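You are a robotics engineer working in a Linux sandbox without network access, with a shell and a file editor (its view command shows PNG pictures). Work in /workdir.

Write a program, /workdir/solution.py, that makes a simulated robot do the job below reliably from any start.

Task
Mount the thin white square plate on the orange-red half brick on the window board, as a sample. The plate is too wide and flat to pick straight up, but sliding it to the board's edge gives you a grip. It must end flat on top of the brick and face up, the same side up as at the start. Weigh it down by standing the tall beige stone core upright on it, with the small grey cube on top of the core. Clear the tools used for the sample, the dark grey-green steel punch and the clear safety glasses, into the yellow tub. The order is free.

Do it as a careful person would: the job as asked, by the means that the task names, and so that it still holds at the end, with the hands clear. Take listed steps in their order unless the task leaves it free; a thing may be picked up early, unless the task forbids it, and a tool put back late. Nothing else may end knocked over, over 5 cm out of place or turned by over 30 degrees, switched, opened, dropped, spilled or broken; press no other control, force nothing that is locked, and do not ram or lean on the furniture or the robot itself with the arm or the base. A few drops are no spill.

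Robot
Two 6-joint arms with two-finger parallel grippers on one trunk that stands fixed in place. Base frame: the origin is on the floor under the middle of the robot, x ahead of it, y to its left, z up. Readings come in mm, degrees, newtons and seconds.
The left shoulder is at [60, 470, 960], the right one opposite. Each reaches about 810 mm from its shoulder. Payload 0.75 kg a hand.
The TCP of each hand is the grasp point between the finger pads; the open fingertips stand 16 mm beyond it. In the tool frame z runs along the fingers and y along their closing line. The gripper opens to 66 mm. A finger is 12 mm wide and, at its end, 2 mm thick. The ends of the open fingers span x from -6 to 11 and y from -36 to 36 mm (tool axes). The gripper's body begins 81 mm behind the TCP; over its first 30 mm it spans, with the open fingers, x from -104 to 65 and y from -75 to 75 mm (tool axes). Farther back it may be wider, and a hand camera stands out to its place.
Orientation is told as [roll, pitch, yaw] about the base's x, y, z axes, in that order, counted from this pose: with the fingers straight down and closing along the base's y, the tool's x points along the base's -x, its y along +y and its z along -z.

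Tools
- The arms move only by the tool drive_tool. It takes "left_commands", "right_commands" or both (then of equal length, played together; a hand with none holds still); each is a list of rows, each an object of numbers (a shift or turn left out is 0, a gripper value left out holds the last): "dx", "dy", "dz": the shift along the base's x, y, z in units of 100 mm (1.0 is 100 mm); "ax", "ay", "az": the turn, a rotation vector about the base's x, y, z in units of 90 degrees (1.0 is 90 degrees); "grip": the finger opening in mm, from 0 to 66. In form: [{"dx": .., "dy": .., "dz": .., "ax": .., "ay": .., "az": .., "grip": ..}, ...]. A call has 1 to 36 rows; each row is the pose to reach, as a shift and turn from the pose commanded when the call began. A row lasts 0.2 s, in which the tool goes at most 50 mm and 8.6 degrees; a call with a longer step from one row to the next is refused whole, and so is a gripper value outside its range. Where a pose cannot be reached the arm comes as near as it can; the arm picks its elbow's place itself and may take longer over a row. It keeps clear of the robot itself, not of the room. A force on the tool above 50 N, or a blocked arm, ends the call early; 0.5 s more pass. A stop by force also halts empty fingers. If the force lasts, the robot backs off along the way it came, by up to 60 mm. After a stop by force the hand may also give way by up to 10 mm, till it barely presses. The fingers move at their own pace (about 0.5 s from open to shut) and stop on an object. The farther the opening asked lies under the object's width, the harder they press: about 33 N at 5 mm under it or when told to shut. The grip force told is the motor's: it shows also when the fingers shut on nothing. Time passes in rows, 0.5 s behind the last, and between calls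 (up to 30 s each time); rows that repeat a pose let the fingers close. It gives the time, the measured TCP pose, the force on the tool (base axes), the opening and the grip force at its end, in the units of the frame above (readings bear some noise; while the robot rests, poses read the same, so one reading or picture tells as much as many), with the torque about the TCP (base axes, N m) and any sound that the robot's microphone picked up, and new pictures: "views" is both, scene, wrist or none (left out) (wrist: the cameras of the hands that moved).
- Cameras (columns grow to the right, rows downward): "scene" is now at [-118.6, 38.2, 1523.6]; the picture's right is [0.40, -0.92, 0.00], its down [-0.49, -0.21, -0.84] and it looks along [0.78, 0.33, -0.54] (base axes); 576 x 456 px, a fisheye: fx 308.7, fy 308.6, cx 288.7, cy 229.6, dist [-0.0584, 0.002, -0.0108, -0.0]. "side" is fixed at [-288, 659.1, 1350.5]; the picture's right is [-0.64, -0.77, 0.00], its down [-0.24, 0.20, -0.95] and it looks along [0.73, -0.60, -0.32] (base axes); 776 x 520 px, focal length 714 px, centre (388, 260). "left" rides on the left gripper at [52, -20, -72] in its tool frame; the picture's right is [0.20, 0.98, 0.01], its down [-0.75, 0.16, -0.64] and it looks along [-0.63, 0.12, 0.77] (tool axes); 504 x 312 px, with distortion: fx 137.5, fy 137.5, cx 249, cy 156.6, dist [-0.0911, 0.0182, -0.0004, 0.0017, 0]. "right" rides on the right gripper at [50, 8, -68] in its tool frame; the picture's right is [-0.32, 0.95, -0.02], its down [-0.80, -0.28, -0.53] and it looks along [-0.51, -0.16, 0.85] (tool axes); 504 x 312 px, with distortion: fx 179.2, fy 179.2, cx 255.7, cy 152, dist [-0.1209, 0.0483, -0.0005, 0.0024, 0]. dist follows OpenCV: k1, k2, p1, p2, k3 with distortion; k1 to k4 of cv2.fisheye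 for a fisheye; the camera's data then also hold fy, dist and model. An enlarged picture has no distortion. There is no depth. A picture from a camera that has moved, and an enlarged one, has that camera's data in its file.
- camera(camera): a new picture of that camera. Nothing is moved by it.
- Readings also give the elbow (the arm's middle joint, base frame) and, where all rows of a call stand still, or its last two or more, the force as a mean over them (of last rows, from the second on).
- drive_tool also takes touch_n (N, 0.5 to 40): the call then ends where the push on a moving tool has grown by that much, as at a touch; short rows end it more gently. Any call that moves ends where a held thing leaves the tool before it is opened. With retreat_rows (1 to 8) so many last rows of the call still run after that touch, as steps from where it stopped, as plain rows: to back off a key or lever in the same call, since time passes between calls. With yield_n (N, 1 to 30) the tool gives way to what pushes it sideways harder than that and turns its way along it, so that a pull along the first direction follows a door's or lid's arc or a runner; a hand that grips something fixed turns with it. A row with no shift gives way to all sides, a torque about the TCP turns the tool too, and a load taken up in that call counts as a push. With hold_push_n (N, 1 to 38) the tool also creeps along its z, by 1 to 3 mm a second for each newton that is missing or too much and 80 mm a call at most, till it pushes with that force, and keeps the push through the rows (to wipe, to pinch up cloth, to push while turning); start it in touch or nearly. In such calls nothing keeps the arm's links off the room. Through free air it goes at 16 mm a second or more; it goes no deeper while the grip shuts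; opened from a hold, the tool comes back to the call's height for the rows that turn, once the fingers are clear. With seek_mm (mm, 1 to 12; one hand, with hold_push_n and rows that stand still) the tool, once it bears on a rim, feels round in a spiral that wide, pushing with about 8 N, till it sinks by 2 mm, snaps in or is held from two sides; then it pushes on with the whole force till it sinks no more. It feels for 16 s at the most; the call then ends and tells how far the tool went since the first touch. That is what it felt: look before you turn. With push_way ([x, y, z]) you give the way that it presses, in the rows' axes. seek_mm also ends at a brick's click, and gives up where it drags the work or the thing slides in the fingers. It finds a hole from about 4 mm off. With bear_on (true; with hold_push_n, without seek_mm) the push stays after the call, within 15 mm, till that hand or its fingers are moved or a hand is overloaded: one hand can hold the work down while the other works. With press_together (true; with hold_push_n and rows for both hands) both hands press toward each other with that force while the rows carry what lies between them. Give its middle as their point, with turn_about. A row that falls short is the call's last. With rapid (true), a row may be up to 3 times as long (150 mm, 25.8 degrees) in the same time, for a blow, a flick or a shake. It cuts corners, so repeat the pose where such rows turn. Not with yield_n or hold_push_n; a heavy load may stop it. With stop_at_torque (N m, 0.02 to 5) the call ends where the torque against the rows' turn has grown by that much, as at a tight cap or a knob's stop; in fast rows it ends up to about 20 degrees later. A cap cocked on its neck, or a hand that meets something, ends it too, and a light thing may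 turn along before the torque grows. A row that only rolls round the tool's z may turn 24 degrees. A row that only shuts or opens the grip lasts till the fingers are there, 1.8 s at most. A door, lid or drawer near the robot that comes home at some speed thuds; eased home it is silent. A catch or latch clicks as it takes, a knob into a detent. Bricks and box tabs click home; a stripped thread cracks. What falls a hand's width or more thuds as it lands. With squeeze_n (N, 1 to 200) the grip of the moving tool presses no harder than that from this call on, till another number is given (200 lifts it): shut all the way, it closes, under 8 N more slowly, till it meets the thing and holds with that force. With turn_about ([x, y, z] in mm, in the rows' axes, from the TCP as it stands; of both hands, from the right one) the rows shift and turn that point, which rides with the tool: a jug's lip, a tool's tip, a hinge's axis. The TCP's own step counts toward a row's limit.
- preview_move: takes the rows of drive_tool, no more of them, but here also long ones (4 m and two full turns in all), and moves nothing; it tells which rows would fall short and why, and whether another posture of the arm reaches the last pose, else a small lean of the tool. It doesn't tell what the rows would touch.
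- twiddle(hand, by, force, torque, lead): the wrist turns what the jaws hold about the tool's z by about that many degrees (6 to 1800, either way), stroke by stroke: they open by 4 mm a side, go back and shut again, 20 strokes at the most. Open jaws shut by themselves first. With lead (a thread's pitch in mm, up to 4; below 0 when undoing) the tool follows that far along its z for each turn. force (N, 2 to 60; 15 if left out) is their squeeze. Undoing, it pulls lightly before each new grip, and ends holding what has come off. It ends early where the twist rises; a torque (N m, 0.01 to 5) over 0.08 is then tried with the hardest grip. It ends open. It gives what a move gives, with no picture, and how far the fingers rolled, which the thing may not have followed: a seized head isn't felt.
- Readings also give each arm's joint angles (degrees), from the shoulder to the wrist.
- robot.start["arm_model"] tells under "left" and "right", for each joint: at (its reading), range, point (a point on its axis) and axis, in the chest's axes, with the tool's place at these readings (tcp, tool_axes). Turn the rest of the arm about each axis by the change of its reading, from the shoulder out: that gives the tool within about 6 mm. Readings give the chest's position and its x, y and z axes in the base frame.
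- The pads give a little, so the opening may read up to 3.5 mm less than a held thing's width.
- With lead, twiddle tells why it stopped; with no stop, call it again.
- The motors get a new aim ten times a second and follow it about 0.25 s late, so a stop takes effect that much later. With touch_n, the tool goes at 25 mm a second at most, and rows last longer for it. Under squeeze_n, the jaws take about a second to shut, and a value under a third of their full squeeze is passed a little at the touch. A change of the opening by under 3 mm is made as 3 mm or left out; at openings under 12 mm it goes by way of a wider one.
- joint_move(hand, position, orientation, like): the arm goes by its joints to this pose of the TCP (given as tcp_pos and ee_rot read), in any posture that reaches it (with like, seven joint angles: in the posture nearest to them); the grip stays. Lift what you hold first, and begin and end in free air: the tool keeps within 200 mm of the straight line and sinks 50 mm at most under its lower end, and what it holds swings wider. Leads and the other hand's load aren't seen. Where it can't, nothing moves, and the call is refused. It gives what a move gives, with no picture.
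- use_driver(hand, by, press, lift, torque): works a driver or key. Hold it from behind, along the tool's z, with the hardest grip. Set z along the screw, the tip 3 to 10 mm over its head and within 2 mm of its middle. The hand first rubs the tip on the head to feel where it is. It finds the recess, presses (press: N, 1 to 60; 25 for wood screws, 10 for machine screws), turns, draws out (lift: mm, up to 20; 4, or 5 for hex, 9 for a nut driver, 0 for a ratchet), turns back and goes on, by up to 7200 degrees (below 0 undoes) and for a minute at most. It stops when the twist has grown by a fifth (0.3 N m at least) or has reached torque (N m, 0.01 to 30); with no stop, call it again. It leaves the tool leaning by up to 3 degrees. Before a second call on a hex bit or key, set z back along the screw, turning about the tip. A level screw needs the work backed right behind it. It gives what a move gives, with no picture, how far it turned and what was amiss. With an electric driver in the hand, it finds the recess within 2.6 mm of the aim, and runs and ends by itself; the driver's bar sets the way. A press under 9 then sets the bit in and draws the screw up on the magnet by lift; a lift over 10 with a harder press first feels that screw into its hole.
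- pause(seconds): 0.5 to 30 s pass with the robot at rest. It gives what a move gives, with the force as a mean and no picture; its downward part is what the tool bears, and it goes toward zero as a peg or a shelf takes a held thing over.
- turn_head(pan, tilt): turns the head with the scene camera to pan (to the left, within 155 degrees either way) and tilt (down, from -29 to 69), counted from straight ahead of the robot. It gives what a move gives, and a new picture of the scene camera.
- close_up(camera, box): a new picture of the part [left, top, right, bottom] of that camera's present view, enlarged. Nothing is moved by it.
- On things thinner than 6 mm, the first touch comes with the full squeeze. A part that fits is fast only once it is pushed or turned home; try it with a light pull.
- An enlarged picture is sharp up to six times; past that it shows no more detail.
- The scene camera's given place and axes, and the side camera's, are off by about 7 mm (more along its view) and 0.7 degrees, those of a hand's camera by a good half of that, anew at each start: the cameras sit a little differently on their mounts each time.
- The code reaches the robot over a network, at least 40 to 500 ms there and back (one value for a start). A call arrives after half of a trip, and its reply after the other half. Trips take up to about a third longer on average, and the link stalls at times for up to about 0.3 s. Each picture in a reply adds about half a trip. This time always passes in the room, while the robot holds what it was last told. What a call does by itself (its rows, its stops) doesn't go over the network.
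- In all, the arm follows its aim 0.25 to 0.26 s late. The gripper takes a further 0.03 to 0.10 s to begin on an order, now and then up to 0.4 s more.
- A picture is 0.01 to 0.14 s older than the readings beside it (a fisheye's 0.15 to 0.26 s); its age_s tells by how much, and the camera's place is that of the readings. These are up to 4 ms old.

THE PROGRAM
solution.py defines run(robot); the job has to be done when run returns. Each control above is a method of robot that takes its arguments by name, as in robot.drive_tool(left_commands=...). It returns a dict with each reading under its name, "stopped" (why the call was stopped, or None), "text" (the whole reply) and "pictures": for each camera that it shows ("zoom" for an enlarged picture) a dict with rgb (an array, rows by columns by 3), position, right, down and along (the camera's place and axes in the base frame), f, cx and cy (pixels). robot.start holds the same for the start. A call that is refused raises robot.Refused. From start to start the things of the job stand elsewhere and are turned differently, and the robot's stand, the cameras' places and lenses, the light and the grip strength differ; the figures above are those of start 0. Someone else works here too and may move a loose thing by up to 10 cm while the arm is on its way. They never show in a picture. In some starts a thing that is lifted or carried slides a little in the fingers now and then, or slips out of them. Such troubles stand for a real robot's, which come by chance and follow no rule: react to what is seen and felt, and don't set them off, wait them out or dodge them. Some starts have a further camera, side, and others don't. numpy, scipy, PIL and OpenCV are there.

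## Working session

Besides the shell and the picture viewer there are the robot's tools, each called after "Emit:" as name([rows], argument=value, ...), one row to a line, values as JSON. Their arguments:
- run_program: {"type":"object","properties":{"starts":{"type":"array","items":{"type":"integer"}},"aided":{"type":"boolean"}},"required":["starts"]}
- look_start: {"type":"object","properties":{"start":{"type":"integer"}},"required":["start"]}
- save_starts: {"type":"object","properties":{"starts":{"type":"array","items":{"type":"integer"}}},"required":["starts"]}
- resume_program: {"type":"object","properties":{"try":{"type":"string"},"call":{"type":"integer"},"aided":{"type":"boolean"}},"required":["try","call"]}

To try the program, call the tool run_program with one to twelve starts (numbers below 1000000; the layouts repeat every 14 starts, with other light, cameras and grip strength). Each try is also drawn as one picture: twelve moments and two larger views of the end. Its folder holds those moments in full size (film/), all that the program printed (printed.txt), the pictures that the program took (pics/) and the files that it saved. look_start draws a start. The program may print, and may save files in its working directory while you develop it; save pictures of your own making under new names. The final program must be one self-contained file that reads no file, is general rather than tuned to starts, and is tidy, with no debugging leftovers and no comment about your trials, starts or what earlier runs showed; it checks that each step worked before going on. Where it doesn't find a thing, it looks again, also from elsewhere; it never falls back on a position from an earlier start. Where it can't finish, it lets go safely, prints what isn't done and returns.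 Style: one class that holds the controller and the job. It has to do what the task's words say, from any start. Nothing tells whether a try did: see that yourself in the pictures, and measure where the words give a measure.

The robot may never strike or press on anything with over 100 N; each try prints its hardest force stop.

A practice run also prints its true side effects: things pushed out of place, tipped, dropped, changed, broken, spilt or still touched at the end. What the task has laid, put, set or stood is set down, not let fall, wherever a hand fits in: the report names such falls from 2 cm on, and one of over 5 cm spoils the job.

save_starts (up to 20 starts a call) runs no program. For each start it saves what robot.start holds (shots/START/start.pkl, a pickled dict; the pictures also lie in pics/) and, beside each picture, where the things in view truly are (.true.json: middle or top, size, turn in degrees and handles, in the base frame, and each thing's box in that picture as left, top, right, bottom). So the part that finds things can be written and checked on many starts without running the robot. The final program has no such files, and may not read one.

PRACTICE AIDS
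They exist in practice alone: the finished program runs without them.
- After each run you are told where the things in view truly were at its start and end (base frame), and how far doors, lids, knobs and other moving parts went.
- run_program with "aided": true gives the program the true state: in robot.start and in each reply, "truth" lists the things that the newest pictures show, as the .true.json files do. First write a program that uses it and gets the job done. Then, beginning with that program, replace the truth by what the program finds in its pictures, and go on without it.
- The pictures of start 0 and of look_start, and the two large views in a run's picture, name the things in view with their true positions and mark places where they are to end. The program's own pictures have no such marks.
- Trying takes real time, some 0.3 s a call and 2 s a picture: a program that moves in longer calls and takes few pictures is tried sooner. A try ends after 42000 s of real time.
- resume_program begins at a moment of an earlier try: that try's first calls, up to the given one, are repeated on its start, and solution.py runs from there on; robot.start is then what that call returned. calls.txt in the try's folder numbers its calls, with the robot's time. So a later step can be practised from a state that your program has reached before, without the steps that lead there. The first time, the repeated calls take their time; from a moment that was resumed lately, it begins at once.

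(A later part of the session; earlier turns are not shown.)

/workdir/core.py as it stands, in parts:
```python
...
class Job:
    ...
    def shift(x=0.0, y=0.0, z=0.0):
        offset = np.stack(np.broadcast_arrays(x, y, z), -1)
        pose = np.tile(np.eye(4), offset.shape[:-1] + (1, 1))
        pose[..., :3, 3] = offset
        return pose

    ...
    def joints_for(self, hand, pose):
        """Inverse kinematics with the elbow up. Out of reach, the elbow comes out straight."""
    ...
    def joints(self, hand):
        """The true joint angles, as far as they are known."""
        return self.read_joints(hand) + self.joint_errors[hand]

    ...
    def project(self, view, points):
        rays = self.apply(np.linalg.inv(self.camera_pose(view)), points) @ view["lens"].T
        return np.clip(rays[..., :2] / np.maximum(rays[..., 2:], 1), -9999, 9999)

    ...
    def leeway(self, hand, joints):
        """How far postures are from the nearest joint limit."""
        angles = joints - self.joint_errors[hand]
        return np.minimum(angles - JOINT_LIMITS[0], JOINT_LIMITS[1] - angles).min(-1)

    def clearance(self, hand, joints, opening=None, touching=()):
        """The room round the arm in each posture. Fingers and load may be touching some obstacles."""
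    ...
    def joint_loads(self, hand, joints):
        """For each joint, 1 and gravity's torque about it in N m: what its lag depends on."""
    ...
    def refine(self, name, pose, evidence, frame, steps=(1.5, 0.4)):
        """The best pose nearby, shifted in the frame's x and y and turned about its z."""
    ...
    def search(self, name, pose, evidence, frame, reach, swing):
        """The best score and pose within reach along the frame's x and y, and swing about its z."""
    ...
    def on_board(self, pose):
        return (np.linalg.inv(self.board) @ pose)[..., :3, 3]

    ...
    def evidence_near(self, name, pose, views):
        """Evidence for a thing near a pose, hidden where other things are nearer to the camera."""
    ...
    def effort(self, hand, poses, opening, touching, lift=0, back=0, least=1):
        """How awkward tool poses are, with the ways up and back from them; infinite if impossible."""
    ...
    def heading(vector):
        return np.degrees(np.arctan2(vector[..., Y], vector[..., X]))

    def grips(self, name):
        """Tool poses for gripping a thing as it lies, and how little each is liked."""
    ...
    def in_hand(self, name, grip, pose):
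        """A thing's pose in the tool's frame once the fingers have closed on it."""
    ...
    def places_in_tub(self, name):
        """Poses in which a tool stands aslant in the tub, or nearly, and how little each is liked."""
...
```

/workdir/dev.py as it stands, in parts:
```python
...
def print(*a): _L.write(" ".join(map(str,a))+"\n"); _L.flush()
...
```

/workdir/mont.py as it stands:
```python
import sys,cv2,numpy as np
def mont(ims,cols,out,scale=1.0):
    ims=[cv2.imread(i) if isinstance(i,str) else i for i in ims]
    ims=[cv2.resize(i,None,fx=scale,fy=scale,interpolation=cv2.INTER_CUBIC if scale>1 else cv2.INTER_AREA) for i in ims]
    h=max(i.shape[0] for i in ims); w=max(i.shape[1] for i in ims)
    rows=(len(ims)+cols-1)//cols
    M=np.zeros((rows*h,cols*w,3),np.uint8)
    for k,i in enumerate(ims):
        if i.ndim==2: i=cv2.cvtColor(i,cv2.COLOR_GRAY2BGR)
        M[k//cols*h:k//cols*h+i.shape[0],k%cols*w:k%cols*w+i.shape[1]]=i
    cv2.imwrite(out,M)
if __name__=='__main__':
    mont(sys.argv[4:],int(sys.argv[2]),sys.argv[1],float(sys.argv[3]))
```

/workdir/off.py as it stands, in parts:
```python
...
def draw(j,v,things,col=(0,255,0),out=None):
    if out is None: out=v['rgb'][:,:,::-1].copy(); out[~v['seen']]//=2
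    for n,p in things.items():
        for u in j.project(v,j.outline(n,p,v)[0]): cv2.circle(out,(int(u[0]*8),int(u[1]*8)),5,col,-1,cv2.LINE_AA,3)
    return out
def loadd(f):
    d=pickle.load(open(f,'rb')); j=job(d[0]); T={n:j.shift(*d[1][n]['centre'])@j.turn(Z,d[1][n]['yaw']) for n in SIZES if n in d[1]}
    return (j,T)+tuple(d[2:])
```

View /workdir/runs/017_start14/film.png

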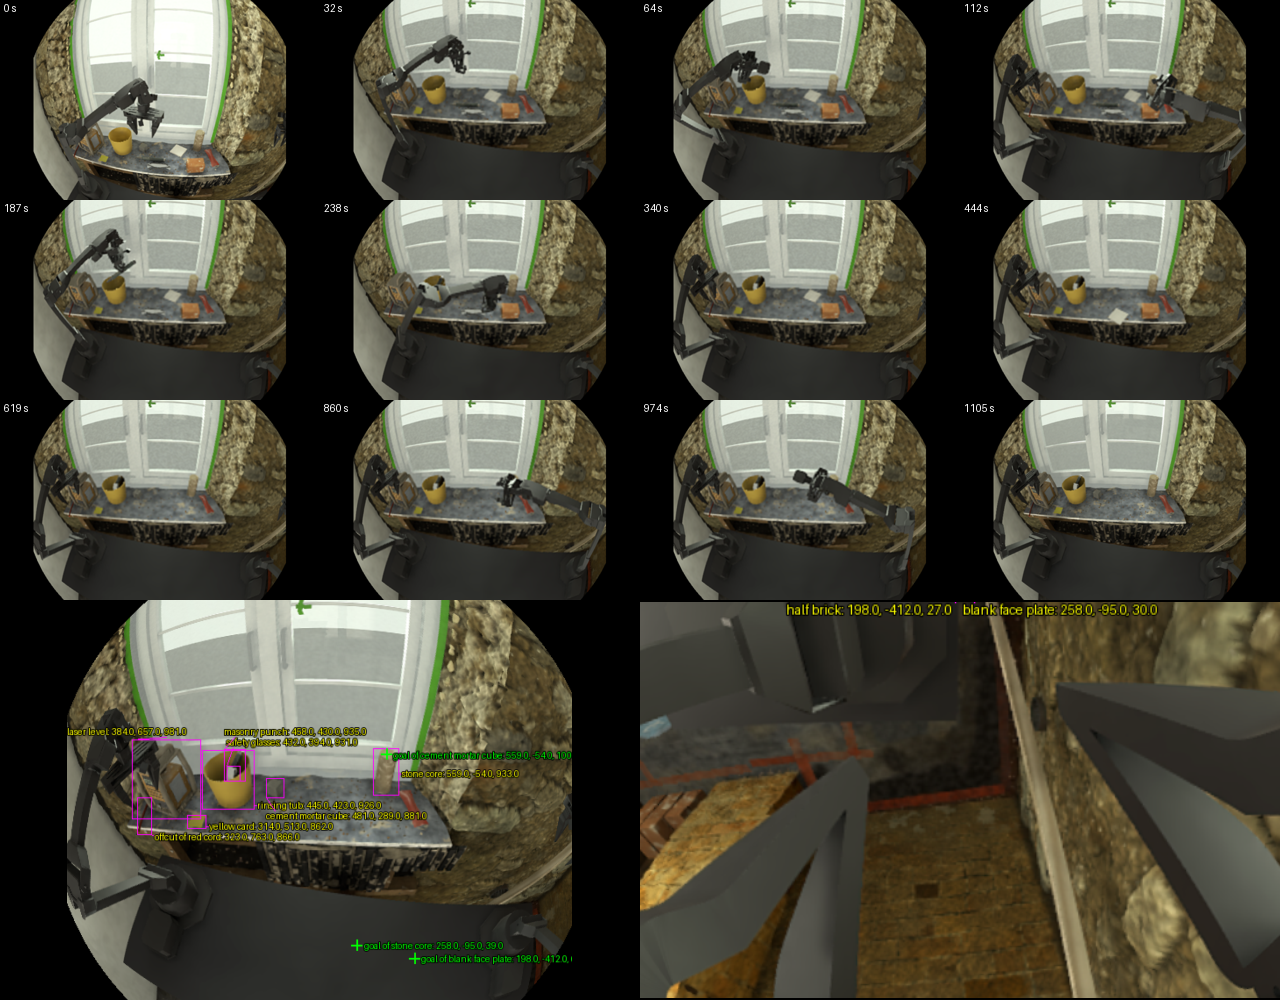

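```bash
cd /workdir && ls -l --time-style=full-iso solution.py runs/017_start1[46]/{log.txt,film.png,state.pkl} | cut -c24-; sed -n '/^CAL/,$p' runs/017_start14/log.txt | grep -v '^   [0-9]* t' | cut -c1-230 | head -90; ls runs/017_start16/pics | wc -l
```

```text
t 1387498 1970-01-01 00:00:00.000000000 +0000 runs/017_start14/film.png
t   26768 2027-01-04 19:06:28.483435967 +0000 runs/017_start14/log.txt
t  795294 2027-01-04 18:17:49.636387685 +0000 runs/017_start14/state.pkl
t 1404473 1970-01-01 00:00:00.000000000 +0000 runs/017_start16/film.png
t   38264 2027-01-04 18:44:39.782220768 +0000 runs/017_start16/log.txt
t  795069 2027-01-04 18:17:46.140476314 +0000 runs/017_start16/state.pkl
t   84671 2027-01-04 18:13:29.366141877 +0000 solution.py
CAL 54 [ 366.  -286.   861.1] ['left', 'right'] {'left': array([-0.1,  0.3, -0.5,  0.6, -0.4, -2.9]), 'right': array([-0.6,  0.4, -0.2,  1.6,  0.2,  0.5])}
SURVEY 57 cpu33 tub[164 693  65]e[ 3 -1  0]0.61 bri[ 50 232  31]e[ 2 -1  0]0.62 pla[191 329   4]e[ 0 -2  1]0.71 cor[218 207  72]e[-1 -1  1]0.57 pun[ 99 498  10]e[2 0 1]0.49 gla[ 31 438  19]e[ 2 -1  0]0.56 cub[184 554  20]e[ 4 -3  
ADVANCE punch cpu33
PICK punch left b97 l25
   58 fingers 40 -> 39.9 force 0.0
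 look pun[ 99 498  10]e[2 0 1] s:0.46 l:0.35
    -> pun[ 98 500  10]e[1 1 1]
   68 fingers 0 -> 23.4 force 33.4
PUT punch tub
  ~ truth 70 casement moved [-53. 448.   0.] tilt None
 refit pun[171 686 222]e[2 0 1] moved [ 0.8 -0.  -1. ] [-0.   0.9  0. ] s:0.38 l:0.27 tilt 57
 look tub[164 693  65]e[ 3 -1  0] l:0.47 s:0.61
    -> tub[164 693  65]e[ 3 -1  0]
 FEEL b-39 l31 [170.1 686.5  98.9]
  felt at [ 2.5 -2.3 -1.1]
   89 fingers 40 -> 40.2 force 0.0
SURVEY 96 cpu50 tub[164 694  65]e[ 3 -1  0]0.63 bri[ 50 232  31]e[ 2 -1  0]0.62 pla[190 329   4]e[-1 -2  1]0.71 cor[218 207  72]e[-1 -1  1]0.58 gla[ 31 438  19]e[ 2 -1  0]0.56 cub[184 555  20]e[ 4 -2  0]0.43
ADVANCE glasses cpu50
PICK glasses left b96 l25
   97 fingers 51 -> 51.3 force 0.1
 look gla[ 31 438  19]e[ 2 -1  0] s:0.58 l:0.43
    -> gla[ 31 437  19]e[ 2 -2  0]
   108 fingers 0 -> 36.3 force 12.4
PUT glasses tub
 refit gla[149 692 235]e[ 4 -1 -2] moved [-3.  -0.   3.6] [-0.   0.2 -0. ] s:0.50 l:0.38 tilt 57
 look tub[164 695  65]e[3 0 0] l:0.50 s:0.61
    -> tub[164 694  65]e[ 3 -1  0]
 FEEL b65 l32 [152.2 703.3 127.7]
  ~ truth 118 punch moved [1. 2. 0.] tilt 48
  felt at [1.4 1.4 1.6]
  ~ truth 141 punch moved [-2. -4. -1.] tilt 49
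   141 fingers 51 -> 51.3 force 0.1
SURVEY 148 cpu70 tub[164 694  65]e[ 3 -1  0]0.62 bri[ 50 232  31]e[ 2 -1  0]0.62 pla[190 329   4]e[-1 -2  1]0.71 cor[218 207  72]e[-1 -1  1]0.57 cub[184 555  20]e[ 4 -2  0]0.43
ADVANCE plate cpu70
DRAG [-132.9   39.9 -176.8   35.8]
   149 fingers 28 -> 27.6 force 0.0
  ~ truth 152 plate moved [-3.  6.  1.] tilt 0
  ~ truth 153 plate moved [-16.  27.  -1.] tilt 0
  ~ truth 154 plate moved [-10.  17.   0.] tilt 0
  ~ truth 155 plate moved [-3.  4.  0.] tilt 0
 look pla[190 329   4]e[ 32 -56   1] s:0.42 l:0.10
    -> pla[169 387   4]e[ 4 -1  1]
!! SETBACK in drag_plate the plate has been moved
  ~ truth 156 plate moved [-17.  29.   0.] tilt 0
SURVEY 161 cpu96 tub[164 693  65]e[ 3 -1  0]0.62 bri[ 51 232  31]e[ 2 -1  0]0.62 pla[152 418   4]e[ 0 -2  1]0.73 cor[218 207  72]e[-1 -1  1]0.57 cub[183 556  20]e[ 2 -2  0]0.44
ADVANCE plate cpu96
DRAG [-110.6  -22.5 -130.7  -22.9]
   162 fingers 28 -> 27.6 force 0.0
 look pla[152 418   4]e[ 0 -2  1] s:0.72 l:0.72
    -> pla[155 417   4]e[ 4 -2  1]
 FEEL b-150 l0 [161.  416.1  25. ]
  felt at [ 0.5 -0.1  0.3]
  ~ truth 176 plate moved [-128.  -22.    0.] tilt 0
SURVEY 183 cpu123 tub[164 693  65]e[ 3 -1  0]0.61 bri[ 50 232  31]e[ 2 -1  0]0.62 pla[ 23 410   4]e[ 1 -1  1]0.62 cor[218 207  72]e[-1 -1  1]0.58 cub[183 556  20]e[ 2 -2  0]0.43
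ADVANCE plate cpu123
PICK plate left b22 l67
   184 fingers 66 -> 65.7 force 0.0
 look pla[ 23 410   4]e[ 1 -1  1] s:0.66 l:0.56
    -> pla[ 21 408   4]e[-1 -4  1]
  ~ truth 196 plate moved [8. 3. 8.] tilt 8
   196 fingers 0 -> 12.0 force 32.8
PUT plate brick
 refit pla[ 43 232  99]e[ 2  0 -1] moved [1.2 0.  4.4] [-0.   1.8 -0. ] s:0.71 l:0.60 tilt 2
 look bri[ 50 232  31]e[ 2 -1  0] l:0.51 s:0.41
    -> bri[ 57 230  31]e[ 9 -2  0]
 FEEL b-6 l87 [  0.9 246.   71.7]
  felt at [ 0.3 -1.  -2.6]
  ~ truth 211 brick moved [ 1. -3.  0.] tilt 0
   211 fingers 66 -> 63.0 force 0.0
  ~ truth 212 plate moved [-77. -17. -34.] tilt 30
  ~ truth 212 brick moved [-124.   -7. -120.] tilt 78
  ~ truth 213 plate moved [ -97.  -25. -382.] tilt 149
  ~ truth 213 brick moved [ -66. -353. -745.] tilt 0
  # 213 heard: thud
  ~ truth 214 plate moved [  39.    2. -481.] tilt 147
  # 214 heard: thud, thud
  ~ truth 233 casement moved [  53. -448.    0.] tilt None
SURVEY 238 cpu160 tub[164 693  65]e[ 3 -1  0]0.62 bri[143 670  31]e[232 808 865]0.15 pla[ 31 174   4]e[123 -17 834]0.18 cor[218 207  72]e[-1 -1  1]0.56 cub[183 556  20]e[ 2 -2  0]0.43
ADVANCE plate cpu160
!! SETBACK in advance the plate has no clear way to the edge
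  ~ truth 247 casement moved [-53. 448.   0.] tilt None
  ~ truth 255 casement moved [  53. -448.    0.] tilt None
SURVEY 260 cpu482 tub[164 693  65]e[ 3 -1  0]0.62 bri[143 669  31]e[232 807 865]0.14 cor[222 206  72]e[ 3 -1  1]0.58 cub[183 556  20]e[ 2 -2  0]0.43
ADVANCE plate cpu482
!! SETBACK in advance the plate isn't to be found
  ~ truth 269 casement moved [-53. 448.   0.] tilt None
  ~ truth 277 casement moved [  53. -448.    0.] tilt None
SURVEY 282 cpu501 tub[164 694  65]e[ 3 -1  0]0.62 bri[144 670  31]e[233 808 865]0.15 pla[ 38 172   4]e[128 -17 835]0.18 cor[222 206  72]e[ 4 -1  1]0.57 cub[183 556  20]e[ 2 -2  0]0.43
ADVANCE plate cpu501
!! SETBACK in advance the plate has no clear way to the edge
330
```

```bash
cd /workdir && grep -n -A32 '^PICK plate' runs/017_start14/log.txt | cut -c1-200 | sed -n '3,200p'; grep -A8 '211 fingers' runs/017_start14/log.txt | cut -c1-200; echo; grep -B14 -A5 '234 fingers' runs/017_start16/log.txt | cut -c1-200; ls runs/017_start14/*.jpg
```

```text
167-   186 t459 l to [-69.3 387.9  73.6] err [ 0.  -0.4  0.2] rot 0.3 q [  87   30   95  -60   91 -140] F [-1 10  2] w 65.7
168-   187 t460 l to [-69.3 387.9  43.6] err [-0.7  0.6  1. ] rot 0.2 q [  87   34   96  -60   89 -137] F [ 0 -4  5] w 65.7
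169- look pla[ 23 410   4]e[ 1 -1  1] s:0.66 l:0.56
170-    -> pla[ 21 408   4]e[-1 -4  1]
171-   192 t466 l* to [-58.6 381.5  38.9] err [ 0.7 -0.6  0.5] rot 0.2 q [  85   38   90  -59   92 -138] F [-2 16  3] w 65.7
172-   193 t467 l* to [-47.  386.3  33. ] err [-0.6 -0.2 -0. ] rot 0.4 q [  84   38   91  -59   90 -137] F [ -1 -10   0] w 65.7
173-   194 t469 l* to [-27.1 393.   24.7] err [-0.6 -0.  -0. ] rot 0.3 q [  81   38   93  -61   88 -136] F [-1 -3  4] w 65.7
174-   195 t470 l* to [-16.5 396.6  20.1] err [-0.4  0.1 -1.2] rot 0.2 q [  80   38   94  -62   86 -136] F [ 0 -6  4] w 65.7
175-  ~ truth 196 plate moved [8. 3. 8.] tilt 8
176-   196 fingers 0 -> 12.0 force 32.8
177-   197 t474 l to [-17.1 396.6  60.1] err [ 1.1  1.1 -0.5] rot 0.7 q [  80   33   94  -62   89 -140] F [ 1  1 -8] w 8.4
178-PUT plate brick
179-   198 t477 l to [ 68.  312.1 150.8] err [-0.3  0.9 -3.2] rot 0.4 q [  73   34   79  -80   78 -157] F [-7 17  1] w 8.4
180-   199 t479 l to [ -5.8 246.2 101.5] err [ 0.4 -0.  -0.2] rot 0.2 q [  81   43   81  -95   76 -146] F [-3 17  4] w 8.1
181- refit pla[ 43 232  99]e[ 2  0 -1] moved [1.2 0.  4.4] [-0.   1.8 -0. ] s:0.71 l:0.60 tilt 2
182- look bri[ 50 232  31]e[ 2 -1  0] l:0.51 s:0.41
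183-    -> bri[ 57 230  31]e[ 9 -2  0]
184- FEEL b-6 l87 [  0.9 246.   71.7]
185-   204 t485 l* to [  0.9 246.   89.7] err [ 0.1 -0.2  0.6] rot 0.1 q [  81   44   81  -96   76 -145] F [-4 15  4] w 8.1
186-   205 t486 l* to [  0.8 246.1  78.2] err [ 0.2 -0.7  1.4] rot 0.2 q [  81   45   81  -96   76 -143] F [-3  8  4] w 8.1
187-   206 t487 l* to [  0.8 246.5  74.4] err [-0.1 -0.5  1.5] rot 0.4 q [  81   45   81  -97   76 -142] F [ 0 -4  4] w 8.1
188-   207 t488 l* to [  0.8 246.5  71.3] err [ 0.  -0.5 -0.2] rot 0.3 q [  81   46   81  -97   76 -142] F [-2  6  4] w 8.1
189-   208 t489 l* to [  0.8 246.5  68.3] err [ 0.2 -0.6  2. ] rot 0.3 q [  81   46   81  -97   76 -142] F [-1  7  5] w 8.1
190-   209 t490 l* to [  0.8 246.5  65.2] err [ 0.7 -1.1  4.2] rot 0.5 q [  81   46   81  -97   76 -142] F [-3 17  7] w 8.1
191-   210 t491 l* to [  0.8 246.5  62.1] err [ 0.5 -1.5  7. ] rot 0.8 q [  81   47   81  -98   76 -141] F [-2 13  7] w 8.1
192-  felt at [ 0.3 -1.  -2.6]
193-  ~ truth 211 brick moved [ 1. -3.  0.] tilt 0
194-   211 fingers 66 -> 63.0 force 0.0
195-  ~ truth 212 plate moved [-77. -17. -34.] tilt 30
196-  ~ truth 212 brick moved [-124.   -7. -120.] tilt 78
197-   212 t495 l to [-57.6 259.7  65.2] err [-3.3 -2.8 15.6] rot 1.9 q [  88   43   85  -93   81 -140] F [ 1 -7  0] w 66.0
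   211 fingers 66 -> 63.0 force 0.0
  ~ truth 212 plate moved [-77. -17. -34.] tilt 30
  ~ truth 212 brick moved [-124.   -7. -120.] tilt 78
   212 t495 l to [-57.6 259.7  65.2] err [-3.3 -2.8 15.6] rot 1.9 q [  88   43   85  -93   81 -140] F [ 1 -7  0] w 66.0
  ~ truth 213 plate moved [ -97.  -25. -382.] tilt 149
  ~ truth 213 brick moved [ -66. -353. -745.] tilt 0
  # 213 heard: thud
   213 t497 l to [-57.6 259.7 135.2] err [-0.4 -0.5 -8.6] rot 1.0 q [  88   38   84  -92   81 -149] F [-1 -4 -8] w 66.0
  ~ truth 214 plate moved [  39.    2. -481.] tilt 147

 FEEL b-36 l87 [  1.9 248.8  71.8]
   223 t512 l* to [  1.9 248.8  89.8] err [4.7 2.9 1.9] rot 0.8 q [  76   36   97 -127   55 -125] F [-4 13  6] w 8.1
   224 t513 l* to [ -1.4 246.3  88.4] err [-1.9 -1.2  1.7] rot 0.5 q [  77   37   96 -126   55 -126] F [-2 13  6] w 8.1
   225 t514 l* to [  2.4 249.2  88.2] err [3.9 3.7 2.7] rot 0.7 q [  76   36   97 -127   55 -125] F [  3 -15 -11] w 8.1
   226 t516 l* to [ -0.6 245.9  76.4] err [-2.8  0.7  1.5] rot 0.5 q [  77   38   97 -127   56 -124] F [-2 12  6] w 8.1
   227 t517 l* to [  3.4 247.7  77.1] err [ 2.9  2.2 -0.1] rot 0.8 q [  76   38   96 -127   54 -124] F [  1  -9 -10] w 8.1
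   228 t518 l* to [  0.3 246.7  78.5] err [-2.4 -0.9  2.7] rot 0.5 q [  77   38   97 -127   55 -124] F [  5 -12 -10] w 8.1
   229 t519 l* to [  3.2 249.1  73.4] err [ 5.2  2.5 -1.4] rot 0.8 q [  76   39   96 -128   55 -124] F [0 1 5] w 8.1
   230 t520 l* to [  3.2 249.1  70.1] err [5.4 2.5 1.2] rot 0.8 q [  76   39   96 -128   55 -123] F [-2  4  6] w 8.1
   231 t521 l* to [  3.2 249.1  66.8] err [5.1 2.6 3.4] rot 0.9 q [  76   39   97 -129   56 -123] F [-3 10  6] w 8.1
   232 t522 l* to [  3.2 249.1  63.5] err [5.6 1.6 6. ] rot 1.0 q [  76   40   96 -129   56 -122] F [-4 13  8] w 8.1
   233 t523 l* to [  3.2 249.1  60.2] err [5.7 1.5 8.6] rot 1.4 q [  76   40   96 -129   57 -122] F [-3  7  8] w 8.1
  felt at [ 7.   1.7 -3. ]
  ~ truth 234 brick moved [ 2. -3.  0.] tilt 0
   234 fingers 66 -> 63.3 force 0.1
   235 t527 l to [-48.1 280.   63.4] err [-0.6  0.   3.1] rot 0.7 q [  82   35  108 -127   63 -119] F [  4 -13  -9] w 65.9
   237 t536 l to [ 42.  747.5 319.4] err [1.  2.  1.8] rot 0.2 q [ 39  -7  96 -63  96 -38] F [ 1 -2 -7] w 65.9
   238 t543 l to [-211.   784.7  292.3] err [1.3 0.2 0.3] rot 0.4 q [ -3 -45 108   0 116  67] F [7 2 7] w 65.9
SURVEY 242 cpu166 tub[172 702  65]e[ 6 -2  1]0.64 bri[ 55 214  31]e[ 6 -1  1]0.28 pla[ 55 222  66]e[ 6 -1  0]0.52 cor[159 208  72]e[ 4 -1  1]0.50 gla[ 71 514  19]e[7 1 1]0.59 cub[219 428  20]e[ 4 -2  
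ADVANCE core cpu166
runs/017_start14/d057_survey.jpg
runs/017_start14/d063_re_punch.jpg
runs/017_start14/d075_held.jpg
runs/017_start14/d075_re_tub.jpg
runs/017_start14/d096_survey.jpg
runs/017_start14/d102_re_glasses.jpg
runs/017_start14/d115_held.jpg
runs/017_start14/d115_re_tub.jpg
runs/017_start14/d148_survey.jpg
runs/017_start14/d155_re_plate.jpg
runs/017_start14/d161_survey.jpg
runs/017_start14/d168_re_plate.jpg
runs/017_start14/d183_survey.jpg
runs/017_start14/d191_re_plate.jpg
runs/017_start14/d203_held.jpg
runs/017_start14/d203_re_brick.jpg
runs/017_start14/d238_survey.jpg
runs/017_start14/d260_survey.jpg
runs/017_start14/d282_survey.jpg
runs/017_start14/d304_survey.jpg
runs/017_start14/d326_survey.jpg
runs/017_start14/d348_survey.jpg
```

```bash
cd /workdir && python - <<'E'
from off import *
j,T,views=loadd('runs/017_start14/d203_re_brick.pkl')
off=j.shift(2,-1,0)
ims=[]
for v in views:
    im=draw(j,v,{'brick':off@T['brick']})
    if v['camera']=='scene':
        c=j.project(v,[T['brick'][:3,3]])[0].astype(int); im=im[max(c[1]-150,0):c[1]+110,c[0]-200:c[0]+150]
    cv2.imwrite(f"v/a_{v['camera']}.png",cv2.resize(im,(800,590)))
E
python mont.py v/m.png 2 1 v/a_scene.png v/a_left.png
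```

```text
(no output)
```

View /workdir/v/m.png

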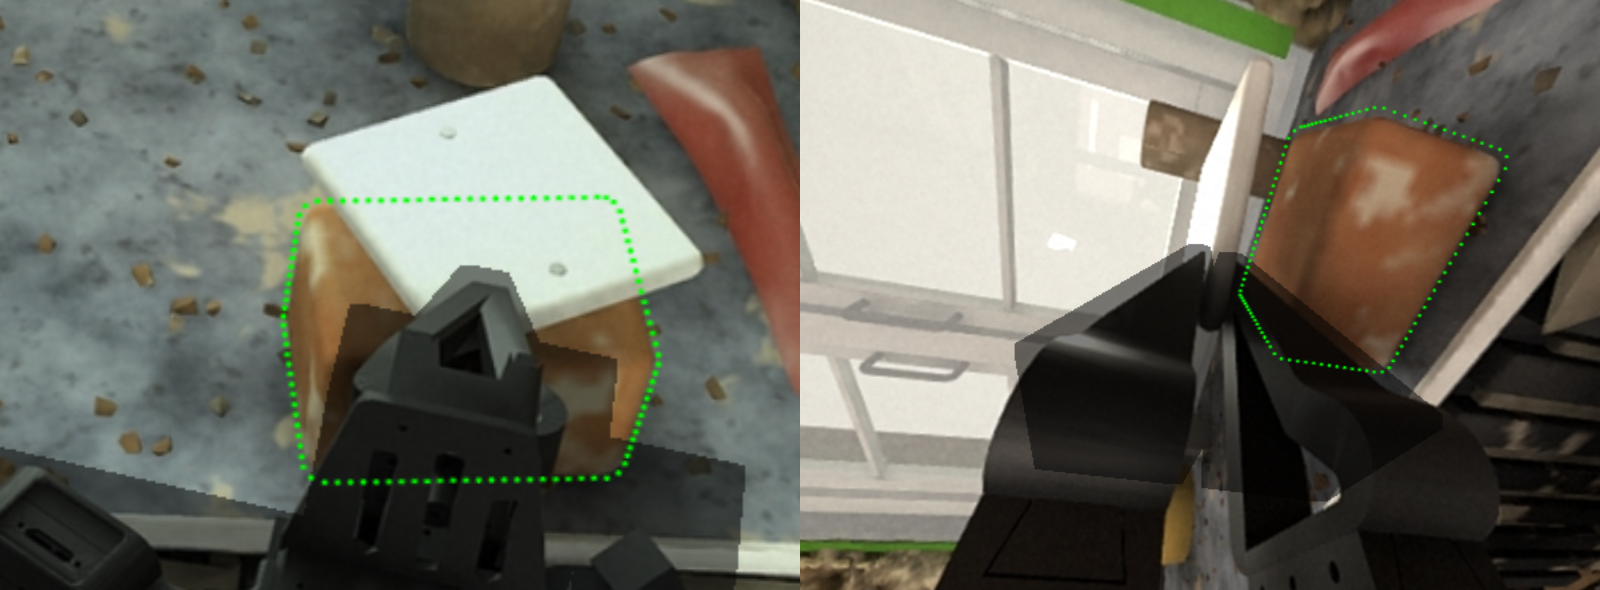

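```bash
cd /workdir && python - <<'E'
from off import *
np.set_printoptions(precision=2)
for f in ['runs/017_start16/d057_survey.pkl','runs/017_start16/d222_held.pkl','runs/017_start16/d485_survey.pkl','runs/017_start14/d203_held.pkl']:
    try: j,T,v=loadd(f)
    except Exception as e: print(e); continue
    print(f); L=j.lags['left']; print(L.reshape(2,-1)); ld=j.joint_loads('left',j.joints('left')); print(' loads',ld[:,1],'lag',(L*ld).sum(-1))
E
ls runs/017_start16/*held.pkl; ls -l --time-style=full-iso runs/008*/log.txt | cut -c30-; grep '^   [0-9]* t' runs/017_start16/log.txt | python -c "
import sys,re,numpy as np
E=[np.fromstring(re.search(r'err \[(.*?)\]',l).group(1),sep=' ') for l in sys.stdin if '*' not in l]
E=np.array(E); print(len(E),E.std(0),np.percentile(np.linalg.norm(E,axis=1),[50,80,95,100]))"
```

```text
runs/017_start16/d057_survey.pkl
[[ 0.01  0.    0.61  0.36  0.28  0.14  0.47  0.84  0.48  0.98  0.01  0.  ]
 [-0.14  0.   -0.3   0.1  -0.23 -0.04 -0.12  0.62 -0.3   1.01 -0.31  0.  ]]
 loads [-0.   -0.35  3.04  0.03  0.03  0.  ] lag [[ 0.01  0.49  0.71  0.49  0.51  0.01]
 [-0.14 -0.34 -0.36 -0.11 -0.27 -0.31]]
runs/017_start16/d222_held.pkl
[[ 0.49  0.    0.67  0.31  0.28  0.18 -0.18  0.79  0.52  0.12  0.21  0.  ]
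 [-0.29  0.   -0.28  0.08 -0.22  0.05  0.02  0.57 -0.22  0.91 -0.07  0.  ]]
 loads [ 0.    7.78  3.26  0.39 -0.64  0.  ] lag [[ 0.49  3.1   0.87  0.12  0.44  0.21]
 [-0.29  0.34 -0.06  0.24 -0.81 -0.07]]
runs/017_start16/d485_survey.pkl
[[-0.17  0.    0.66  0.27  0.26  0.14 -0.01  0.83  0.28  0.14  0.05  0.  ]
 [-0.17  0.   -0.27  0.08 -0.21  0.06 -0.    0.47 -0.2   0.64 -0.47  0.  ]]
 loads [-0.   -0.37  3.02  0.   -0.    0.  ] lag [[-0.17  0.56  0.67 -0.01  0.28  0.05]
 [-0.17 -0.3  -0.02 -0.   -0.2  -0.47]]
runs/017_start14/d203_held.pkl
[[ 0.14  0.    0.66  0.26  0.26  0.09  0.17  0.92  0.38  0.82  0.27  0.  ]
 [-0.14  0.   -0.3   0.09 -0.21  0.06  0.04  0.85  0.13  0.51 -0.21  0.  ]]
 loads [ 0.    8.28  3.17  0.65 -0.45  0.  ] lag [[ 0.14  2.84  0.54  0.76  0.02  0.27]
 [-0.14  0.41 -0.03  0.58 -0.1  -0.21]]
runs/017_start16/d078_held.pkl
runs/017_start16/d119_held.pkl
runs/017_start16/d222_held.pkl
runs/017_start16/d271_held.pkl
runs/017_start16/d307_held.pkl
runs/017_start16/d341_held.pkl
runs/017_start16/d372_held.pkl
runs/017_start16/d406_held.pkl
runs/017_start16/d438_held.pkl
runs/017_start16/d471_held.pkl
 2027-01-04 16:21:40.781858921 +0000 runs/008_start14/log.txt
 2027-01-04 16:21:40.449858907 +0000 runs/008_start15/log.txt
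 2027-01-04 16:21:40.469858907 +0000 runs/008_start16/log.txt
 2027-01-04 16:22:21.781860650 +0000 runs/008_start18/log.txt
 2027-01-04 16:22:18.533860513 +0000 runs/008_start19/log.txt
 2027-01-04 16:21:49.925859306 +0000 runs/008_start20/log.txt
 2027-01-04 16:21:09.293857592 +0000 runs/008_start21/log.txt
 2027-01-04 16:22:57.585862160 +0000 runs/008_start5/log.txt
98 [1.17931287 1.41370545 2.37941768] [2.25830819 3.72093382 5.6544336  7.40675367]
```

```bash
cd /workdir
cat > t20.py <<'E'
from off import *
j,T,v=loadd('runs/017_start16/d098_survey.pkl'); j.tub_places={}
print(j.cleared['punch'], j.heading(j.board[:,0]))
t0=time.time(); P,c=j.places_in_tub('glasses'); print(len(P),time.time()-t0)
up=P[:,:3,0]*np.sign(P[:,2,0])[:,None]
print(np.histogram(j.heading(up),np.arange(-180,181,30))[0], np.percentile(np.degrees(np.arcsin(up[:,2])),[0,25,50,100]), np.percentile(j.on_board(P)[:,2],[0,25,50,100]))
G,gc=j.grips('glasses'); h='left'
e=j.effort(h,G,51,('board','glasses'),40,60)
for g,x in zip(G,e):
    if np.isfinite(x):
        ih=j.in_hand('glasses',g,j.things['glasses']); Q=P@np.linalg.inv(ih); q=j.joints_for(h,Q); lee=j.leeway(h,q); cl=j.clearance(h,q,51,('board','glasses'))
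        e2=j.effort(h,Q,51,('board','glasses'),145,0)
        print('b%.0f l%.0f'%(j.heading(g[:3,2]),np.degrees(np.arccos(-g[2,2]))),ih[:3,3],'%.1f'%x,(lee>5).sum(),(cl>1).sum(),((lee>5)&(cl>1)).sum(),'%.0f'%cl[lee>5].max(),np.isfinite(e2).sum())
E
python t20.py
```

```text
[[ 0.4  0.7 -0.5  0. ]
 [-0.5  0.7  0.6  0. ]
 [ 0.8  0.   0.7  8.1]
 [ 0.   0.   0.   1. ]] -4.9437039654940635
12 1.4087042808532715
[0 0 0 1 1 1 0 0 0 8 1 0] [60.9 65.9 67.7 73.9] [71.8 85.  88.  96.6]
b68 l40 [-12.6   0.   -8. ] 8.1 3 0 0 -56 0
b68 l40 [28.8  0.  26.7] 5.5 3 0 0 -91 0
b68 l35 [-14.4   0.   -6.9] 6.4 3 0 0 -47 0
b68 l35 [29.8  0.  24.1] 5.4 3 0 0 -91 0
b68 l30 [-16.2   0.   -5.6] 5.3 3 0 0 -37 0
b68 l30 [30.6  0.  21.4] 5.1 3 0 0 -84 0
b68 l25 [-17.8   0.   -4.3] 4.6 3 0 0 -26 0
b68 l25 [31.1  0.  18.5] 4.6 3 0 0 -73 0
b68 l20 [-19.4   0.   -2.8] 4.0 3 0 0 -13 0
b68 l20 [31.4  0.  15.7] 4.1 3 0 0 -63 0
b68 l15 [-20.8   0.   -1.2] 3.7 3 0 0 -3 0
b68 l15 [31.3  0.  12.7] 3.7 3 0 0 -53 0
b68 l10 [-22.2   0.    0.4] 3.4 4 0 0 -3 0
b68 l10 [31.   0.   9.8] 3.4 4 0 0 -24 0
b68 l5 [-23.4   0.    2.2] 3.2 4 0 0 -3 0
b68 l5 [30.4  0.   6.9] 3.2 4 0 0 -12 0
b-112 l0 [-24.5   0.    4.1] 3.1 4 0 0 -6 0
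b-112 l0 [29.5  0.   4.1] 3.1 4 0 0 -2 0
b-112 l5 [-25.4   0.    6.9] 3.2 4 0 0 -9 0
b-112 l5 [28.4  0.   2.2] 3.2 4 0 0 -3 0
b-112 l10 [-26.    0.    9.8] 3.4 4 0 0 -5 0
b-112 l10 [27.2  0.   0.4] 3.4 4 0 0 -3 0
b-112 l15 [-26.3   0.   12.7] 4.4 4 0 0 -2 0
b-112 l15 [25.8  0.  -1.2] 3.6 4 0 0 -3 0
b-112 l20 [-26.4   0.   15.7] 10.0 4 0 0 -1 0
b-112 l20 [24.4  0.  -2.8] 4.0 4 0 0 -4 0
b-112 l25 [22.8  0.  -4.3] 5.6 4 0 0 -10 0
b-112 l30 [21.2  0.  -5.6] 9.1 7 0 0 -10 0
b-112 l35 [19.4  0.  -6.9] 9.8 8 0 0 -10 0
b-112 l15 [-20.8   0.   -1.2] 7.2 4 0 0 -3 0
b-112 l10 [-22.2   0.    0.4] 4.2 4 0 0 -3 0
b-112 l5 [-23.4   0.    2.2] 3.2 4 0 0 -3 0
b68 l0 [-24.5   0.    4.1] 3.1 4 0 0 -3 0
b68 l5 [28.4  0.   2.2] 11.4 4 0 0 -4 0
b68 l5 [-25.4   0.    6.9] 3.2 3 0 0 -3 0
b68 l10 [27.2  0.   0.4] 5.1 4 0 0 -3 0
b68 l10 [-26.    0.    9.8] 3.4 3 0 0 -3 0
b68 l15 [25.8  0.  -1.2] 3.7 2 0 0 -23 0
b68 l15 [-26.3   0.   12.7] 3.7 2 0 0 -21 0
b68 l20 [24.4  0.  -2.8] 4.1 2 0 0 -20 0
b68 l20 [-26.4   0.   15.7] 4.1 2 0 0 -22 0
b68 l25 [22.8  0.  -4.3] 5.7 2 0 0 -21 0
b68 l25 [-26.1   0.   18.5] 4.6 2 0 0 -30 0
b68 l30 [21.2  0.  -5.6] 9.3 2 0 0 -22 0
b68 l30 [-25.6   0.   21.4] 5.1 1 0 0 -99 0
b68 l35 [19.4  0.  -6.9] 10.1 2 0 0 -22 0
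b68 l35 [-24.8   0.   24.1] 5.4 1 0 0 -90 0
b68 l40 [-23.8   0.   26.7] 5.5 1 0 0 -90 0
```

```bash
cd /workdir && python - <<'E'
from off import *
k=0
for f in ['runs/017_start14/d096_survey.pkl','runs/017_start14/d115_held.pkl','runs/017_start14/d148_survey.pkl','runs/017_start16/d098_survey.pkl']:
    j,T,views=loadd(f)
    for v in views:
        im=v['rgb'][:,:,::-1].copy()
        if v['camera']=='scene':
            c=j.project(v,[T['tub'][:3,3]+(0,0,60)])[0].astype(int); im=im[max(c[1]-190,0):c[1]+150,max(c[0]-190,0):c[0]+190]
        cv2.imwrite(f"v/a{k}.png",cv2.resize(im,(530,460))); k+=1
E
python mont.py v/m.png 3 1 v/a[0-4].png
```

```text
(no output)
```

View /workdir/v/m.png

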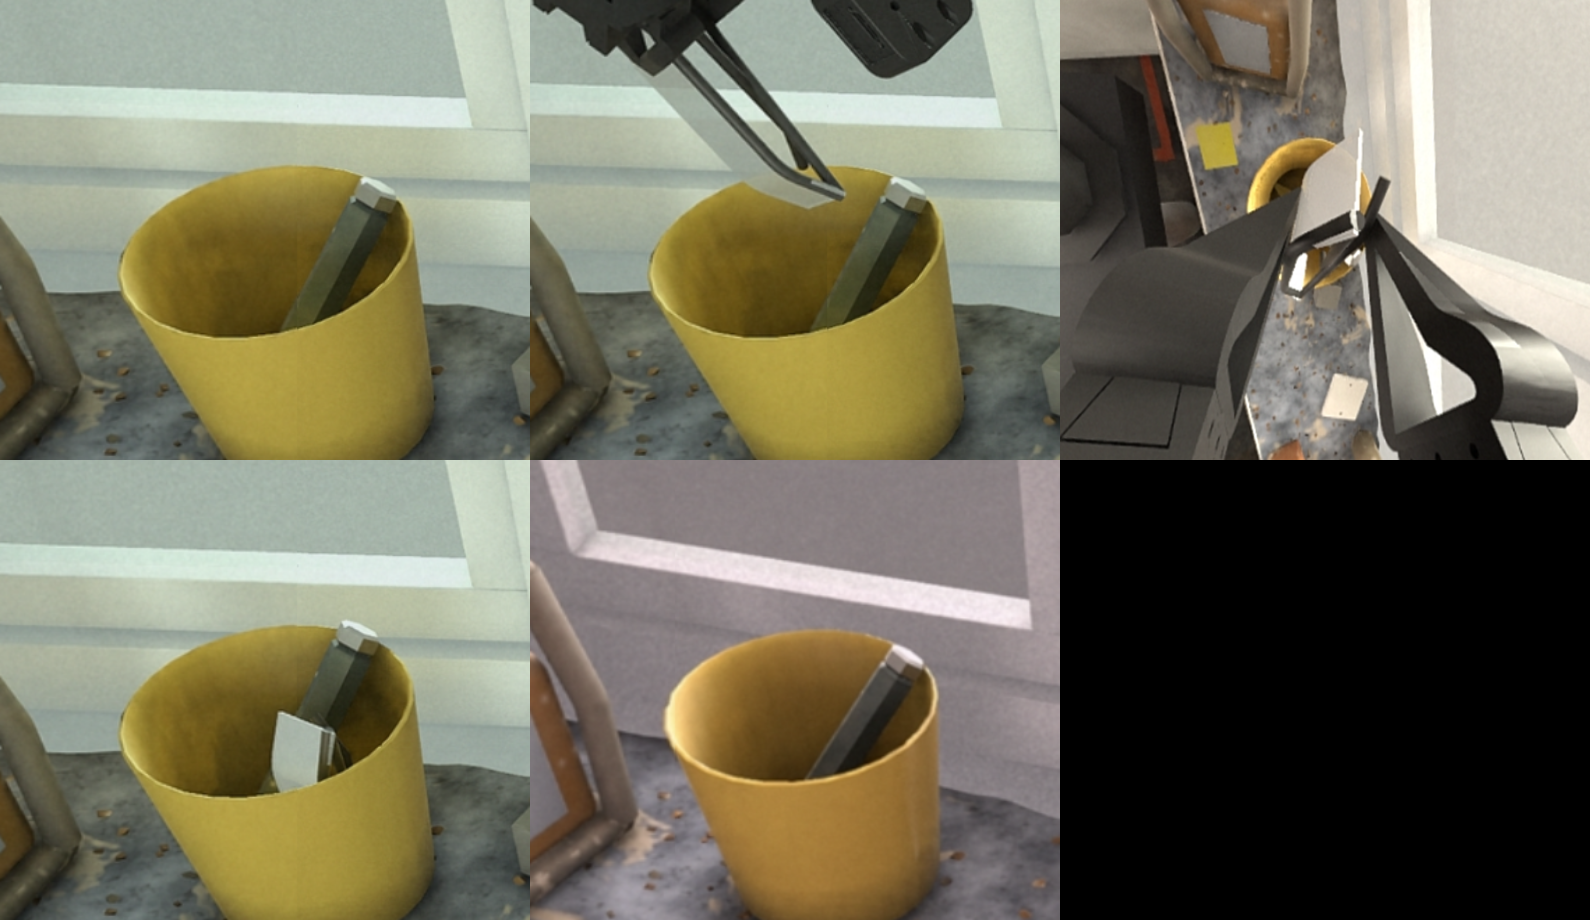

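```bash
cd /workdir && cp -r src src_v1 && grep -B3 -A2 'truth 171 plate' runs/017_start16/log.txt | cut -c1-150; grep -B3 -A2 'truth 176 plate' runs/017_start14/log.txt | cut -c1-150
cat > t21.py <<'E'
# accuracy of refinement policies at hover
from off import *
for run in sys.argv[1:]:
    S=sorted(glob.glob(run+'/d*_survey.pkl'))
    if not S: continue
    j,T,_=loadd(S[0]); off=np.mean([(j.things[n]-T[n])[:2,3] for n in ('tub','brick')],0)
    for f in sorted(glob.glob(run+'/d*_re_*.pkl')):
        j,T,views=loadd(f); n=f.split('_')[-1][:-4]
        if j.held or n not in j.things: continue
        p=j.things[n]; ev=j.evidence_near(n,p,views)
        R=[p]+[j.refine(n,p,e,j.board)[1] for e in ([x for x in ev if x[0]['camera']!='scene'],ev)]
        print(f[5:],*[np.r_[(r-T[n])[:2,3]-off,(j.heading(r[:,0])-j.heading(T[n][:,0])+45)%90-45] for r in R])
E
python t21.py runs/017_start14 runs/017_start16
```

```text
   169 t388 l* to [167.6 324.8  18.6] err [ 0.4 -2.1  8.5] rot 1.0 q [49 44 64 -5 36  8] F [ 0  0 10] w 28.1
  felt at [-0.  -1.5  1.1]
   170 t389 l* to [167.6 324.8  16.3] err [ 0.6 -2.4 10.9] rot 1.1 q [49 44 64 -5 36  8] F [ 0  1 10] w 28.1
  ~ truth 171 plate moved [-134.   46.    0.] tilt 0
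   171 t396 l* to [ 20.8 366.5  19.7] err [ 1.5 -3.6  7.8] rot 1.1 q [ 59  21 104 -25  21  36] F [ 10 -12  -4] w 28.1
   172 t398 l to [ 20.8 366.5  67.3] err [-1.4 -1.   1.7] rot 0.4 q [ 59  17 101 -19  28  29] F [  0  -1 -10] w 28.1
   174 t405 l* to [162.5 417.1  21.8] err [-0.9 -1.2  3.5] rot 0.5 q [  38   39   64    0   77 -113] F [ 4 -2 12] w 27.9
  felt at [ 0.5 -0.1  0.3]
   175 t406 l* to [162.5 417.1  18.3] err [-0.1 -1.7  6.8] rot 0.6 q [  38   40   64    0   77 -113] F [11 -9 17] w 28.2
  ~ truth 176 plate moved [-128.  -22.    0.] tilt 0
   176 t411 l* to [ 30.  409.6  20. ] err [1.5 0.  5.4] rot 0.9 q [ 50  24  91   0  65 -99] F [ 14 -13   1] w 27.6
   177 t413 l to [ 30.  409.6  66. ] err [-0.8  0.6  0.8] rot 0.5 q [ 50  21  87   0  72 -99] F [ 0  1 -9] w 27.6
017_start14/d063_re_punch.pkl [-0.3  1.2  0.5] [-1.5  2.5 -0.3] [-0.7  1.5 -0.5]
017_start14/d102_re_glasses.pkl [-0.4 -0.3  0.4] [-0.3 -1.4  0.4] [-0.8 -0.3  1. ]
017_start14/d155_re_plate.pkl [ 29.4 -55.1   0.7] [ 22.8 -50.7   1.1] [ 26.7 -47.8   6. ]
017_start14/d168_re_plate.pkl [-2.6 -0.7 -0.1] [ 1.3 -0.6  0.3] [ 0.8 -0.3 -0.5]
017_start14/d191_re_plate.pkl [-1.5 -0.1 -1.5] [-3.1 -2.6  3.5] [-2.3 -0.6 -1.1]
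017_start16/d063_re_punch.pkl [-3.6  2.3 -0.5] [-1.   2.5  0.5] [ 0.4  2.  -0.2]
017_start16/d105_re_glasses.pkl [-0.9  0.1  0.3] [-0.4 -1.5 -0.6] [ 0.4  3.  -0.9]
017_start16/d140_re_glasses.pkl [-0.6  1.7 -1. ] [-1.8 -0.4 -0.1] [-1.8 -0.4 -0.1]
017_start16/d151_re_glasses.pkl [-0.2  1.9 -1.2] [-1.1 -0.2  0.3] [-1.1 -0.2  0.3]
017_start16/d163_re_plate.pkl [ 0.2 -0.4 -0.1] [0.3 0.7 1. ] [0.3 0.7 1. ]
017_start16/d183_re_plate.pkl [-1.5  0.3 -0.6] [-1.   0.9 -0.2] [-1.   1.  -0.2]
017_start16/d209_re_plate.pkl [0.1 0.8 0.2] [-1.1 -0.6 -0.2] [-0.4  0.   0.2]
017_start16/d250_re_core.pkl [ -2.5   0.8 -18.9] [  0.   -0.5 -18.9] [  0.8  -0.2 -18.9]
017_start16/d294_re_cube.pkl [-2.1  0.1  1. ] [ 3.7  1.5 -0.8] [ 3.7  1.5 -0.8]
017_start16/d329_re_glasses.pkl [ 0.4  2.7 -0.8] [ 1.2 -0.3  0.1] [ 1.2 -0.3  0.1]
017_start16/d361_re_glasses.pkl [-2.8  0.7  0.9] [ 1.1 -1.6 -0.6] [ 1.1 -1.6 -0.6]
017_start16/d393_re_glasses.pkl [-2.7  0.1  0.5] [ 1.7 -1.3 -1. ] [ 1.7 -1.3 -1. ]
017_start16/d427_re_glasses.pkl [1.2 0.5 0.8] [ 0.4 -0.5  0.2] [ 0.4 -0.5  0.2]
017_start16/d459_re_glasses.pkl [-3.4  0.4 -0.6] [ 2.9 -1.2 -1.5] [ 2.9 -1.2 -1.5]
```

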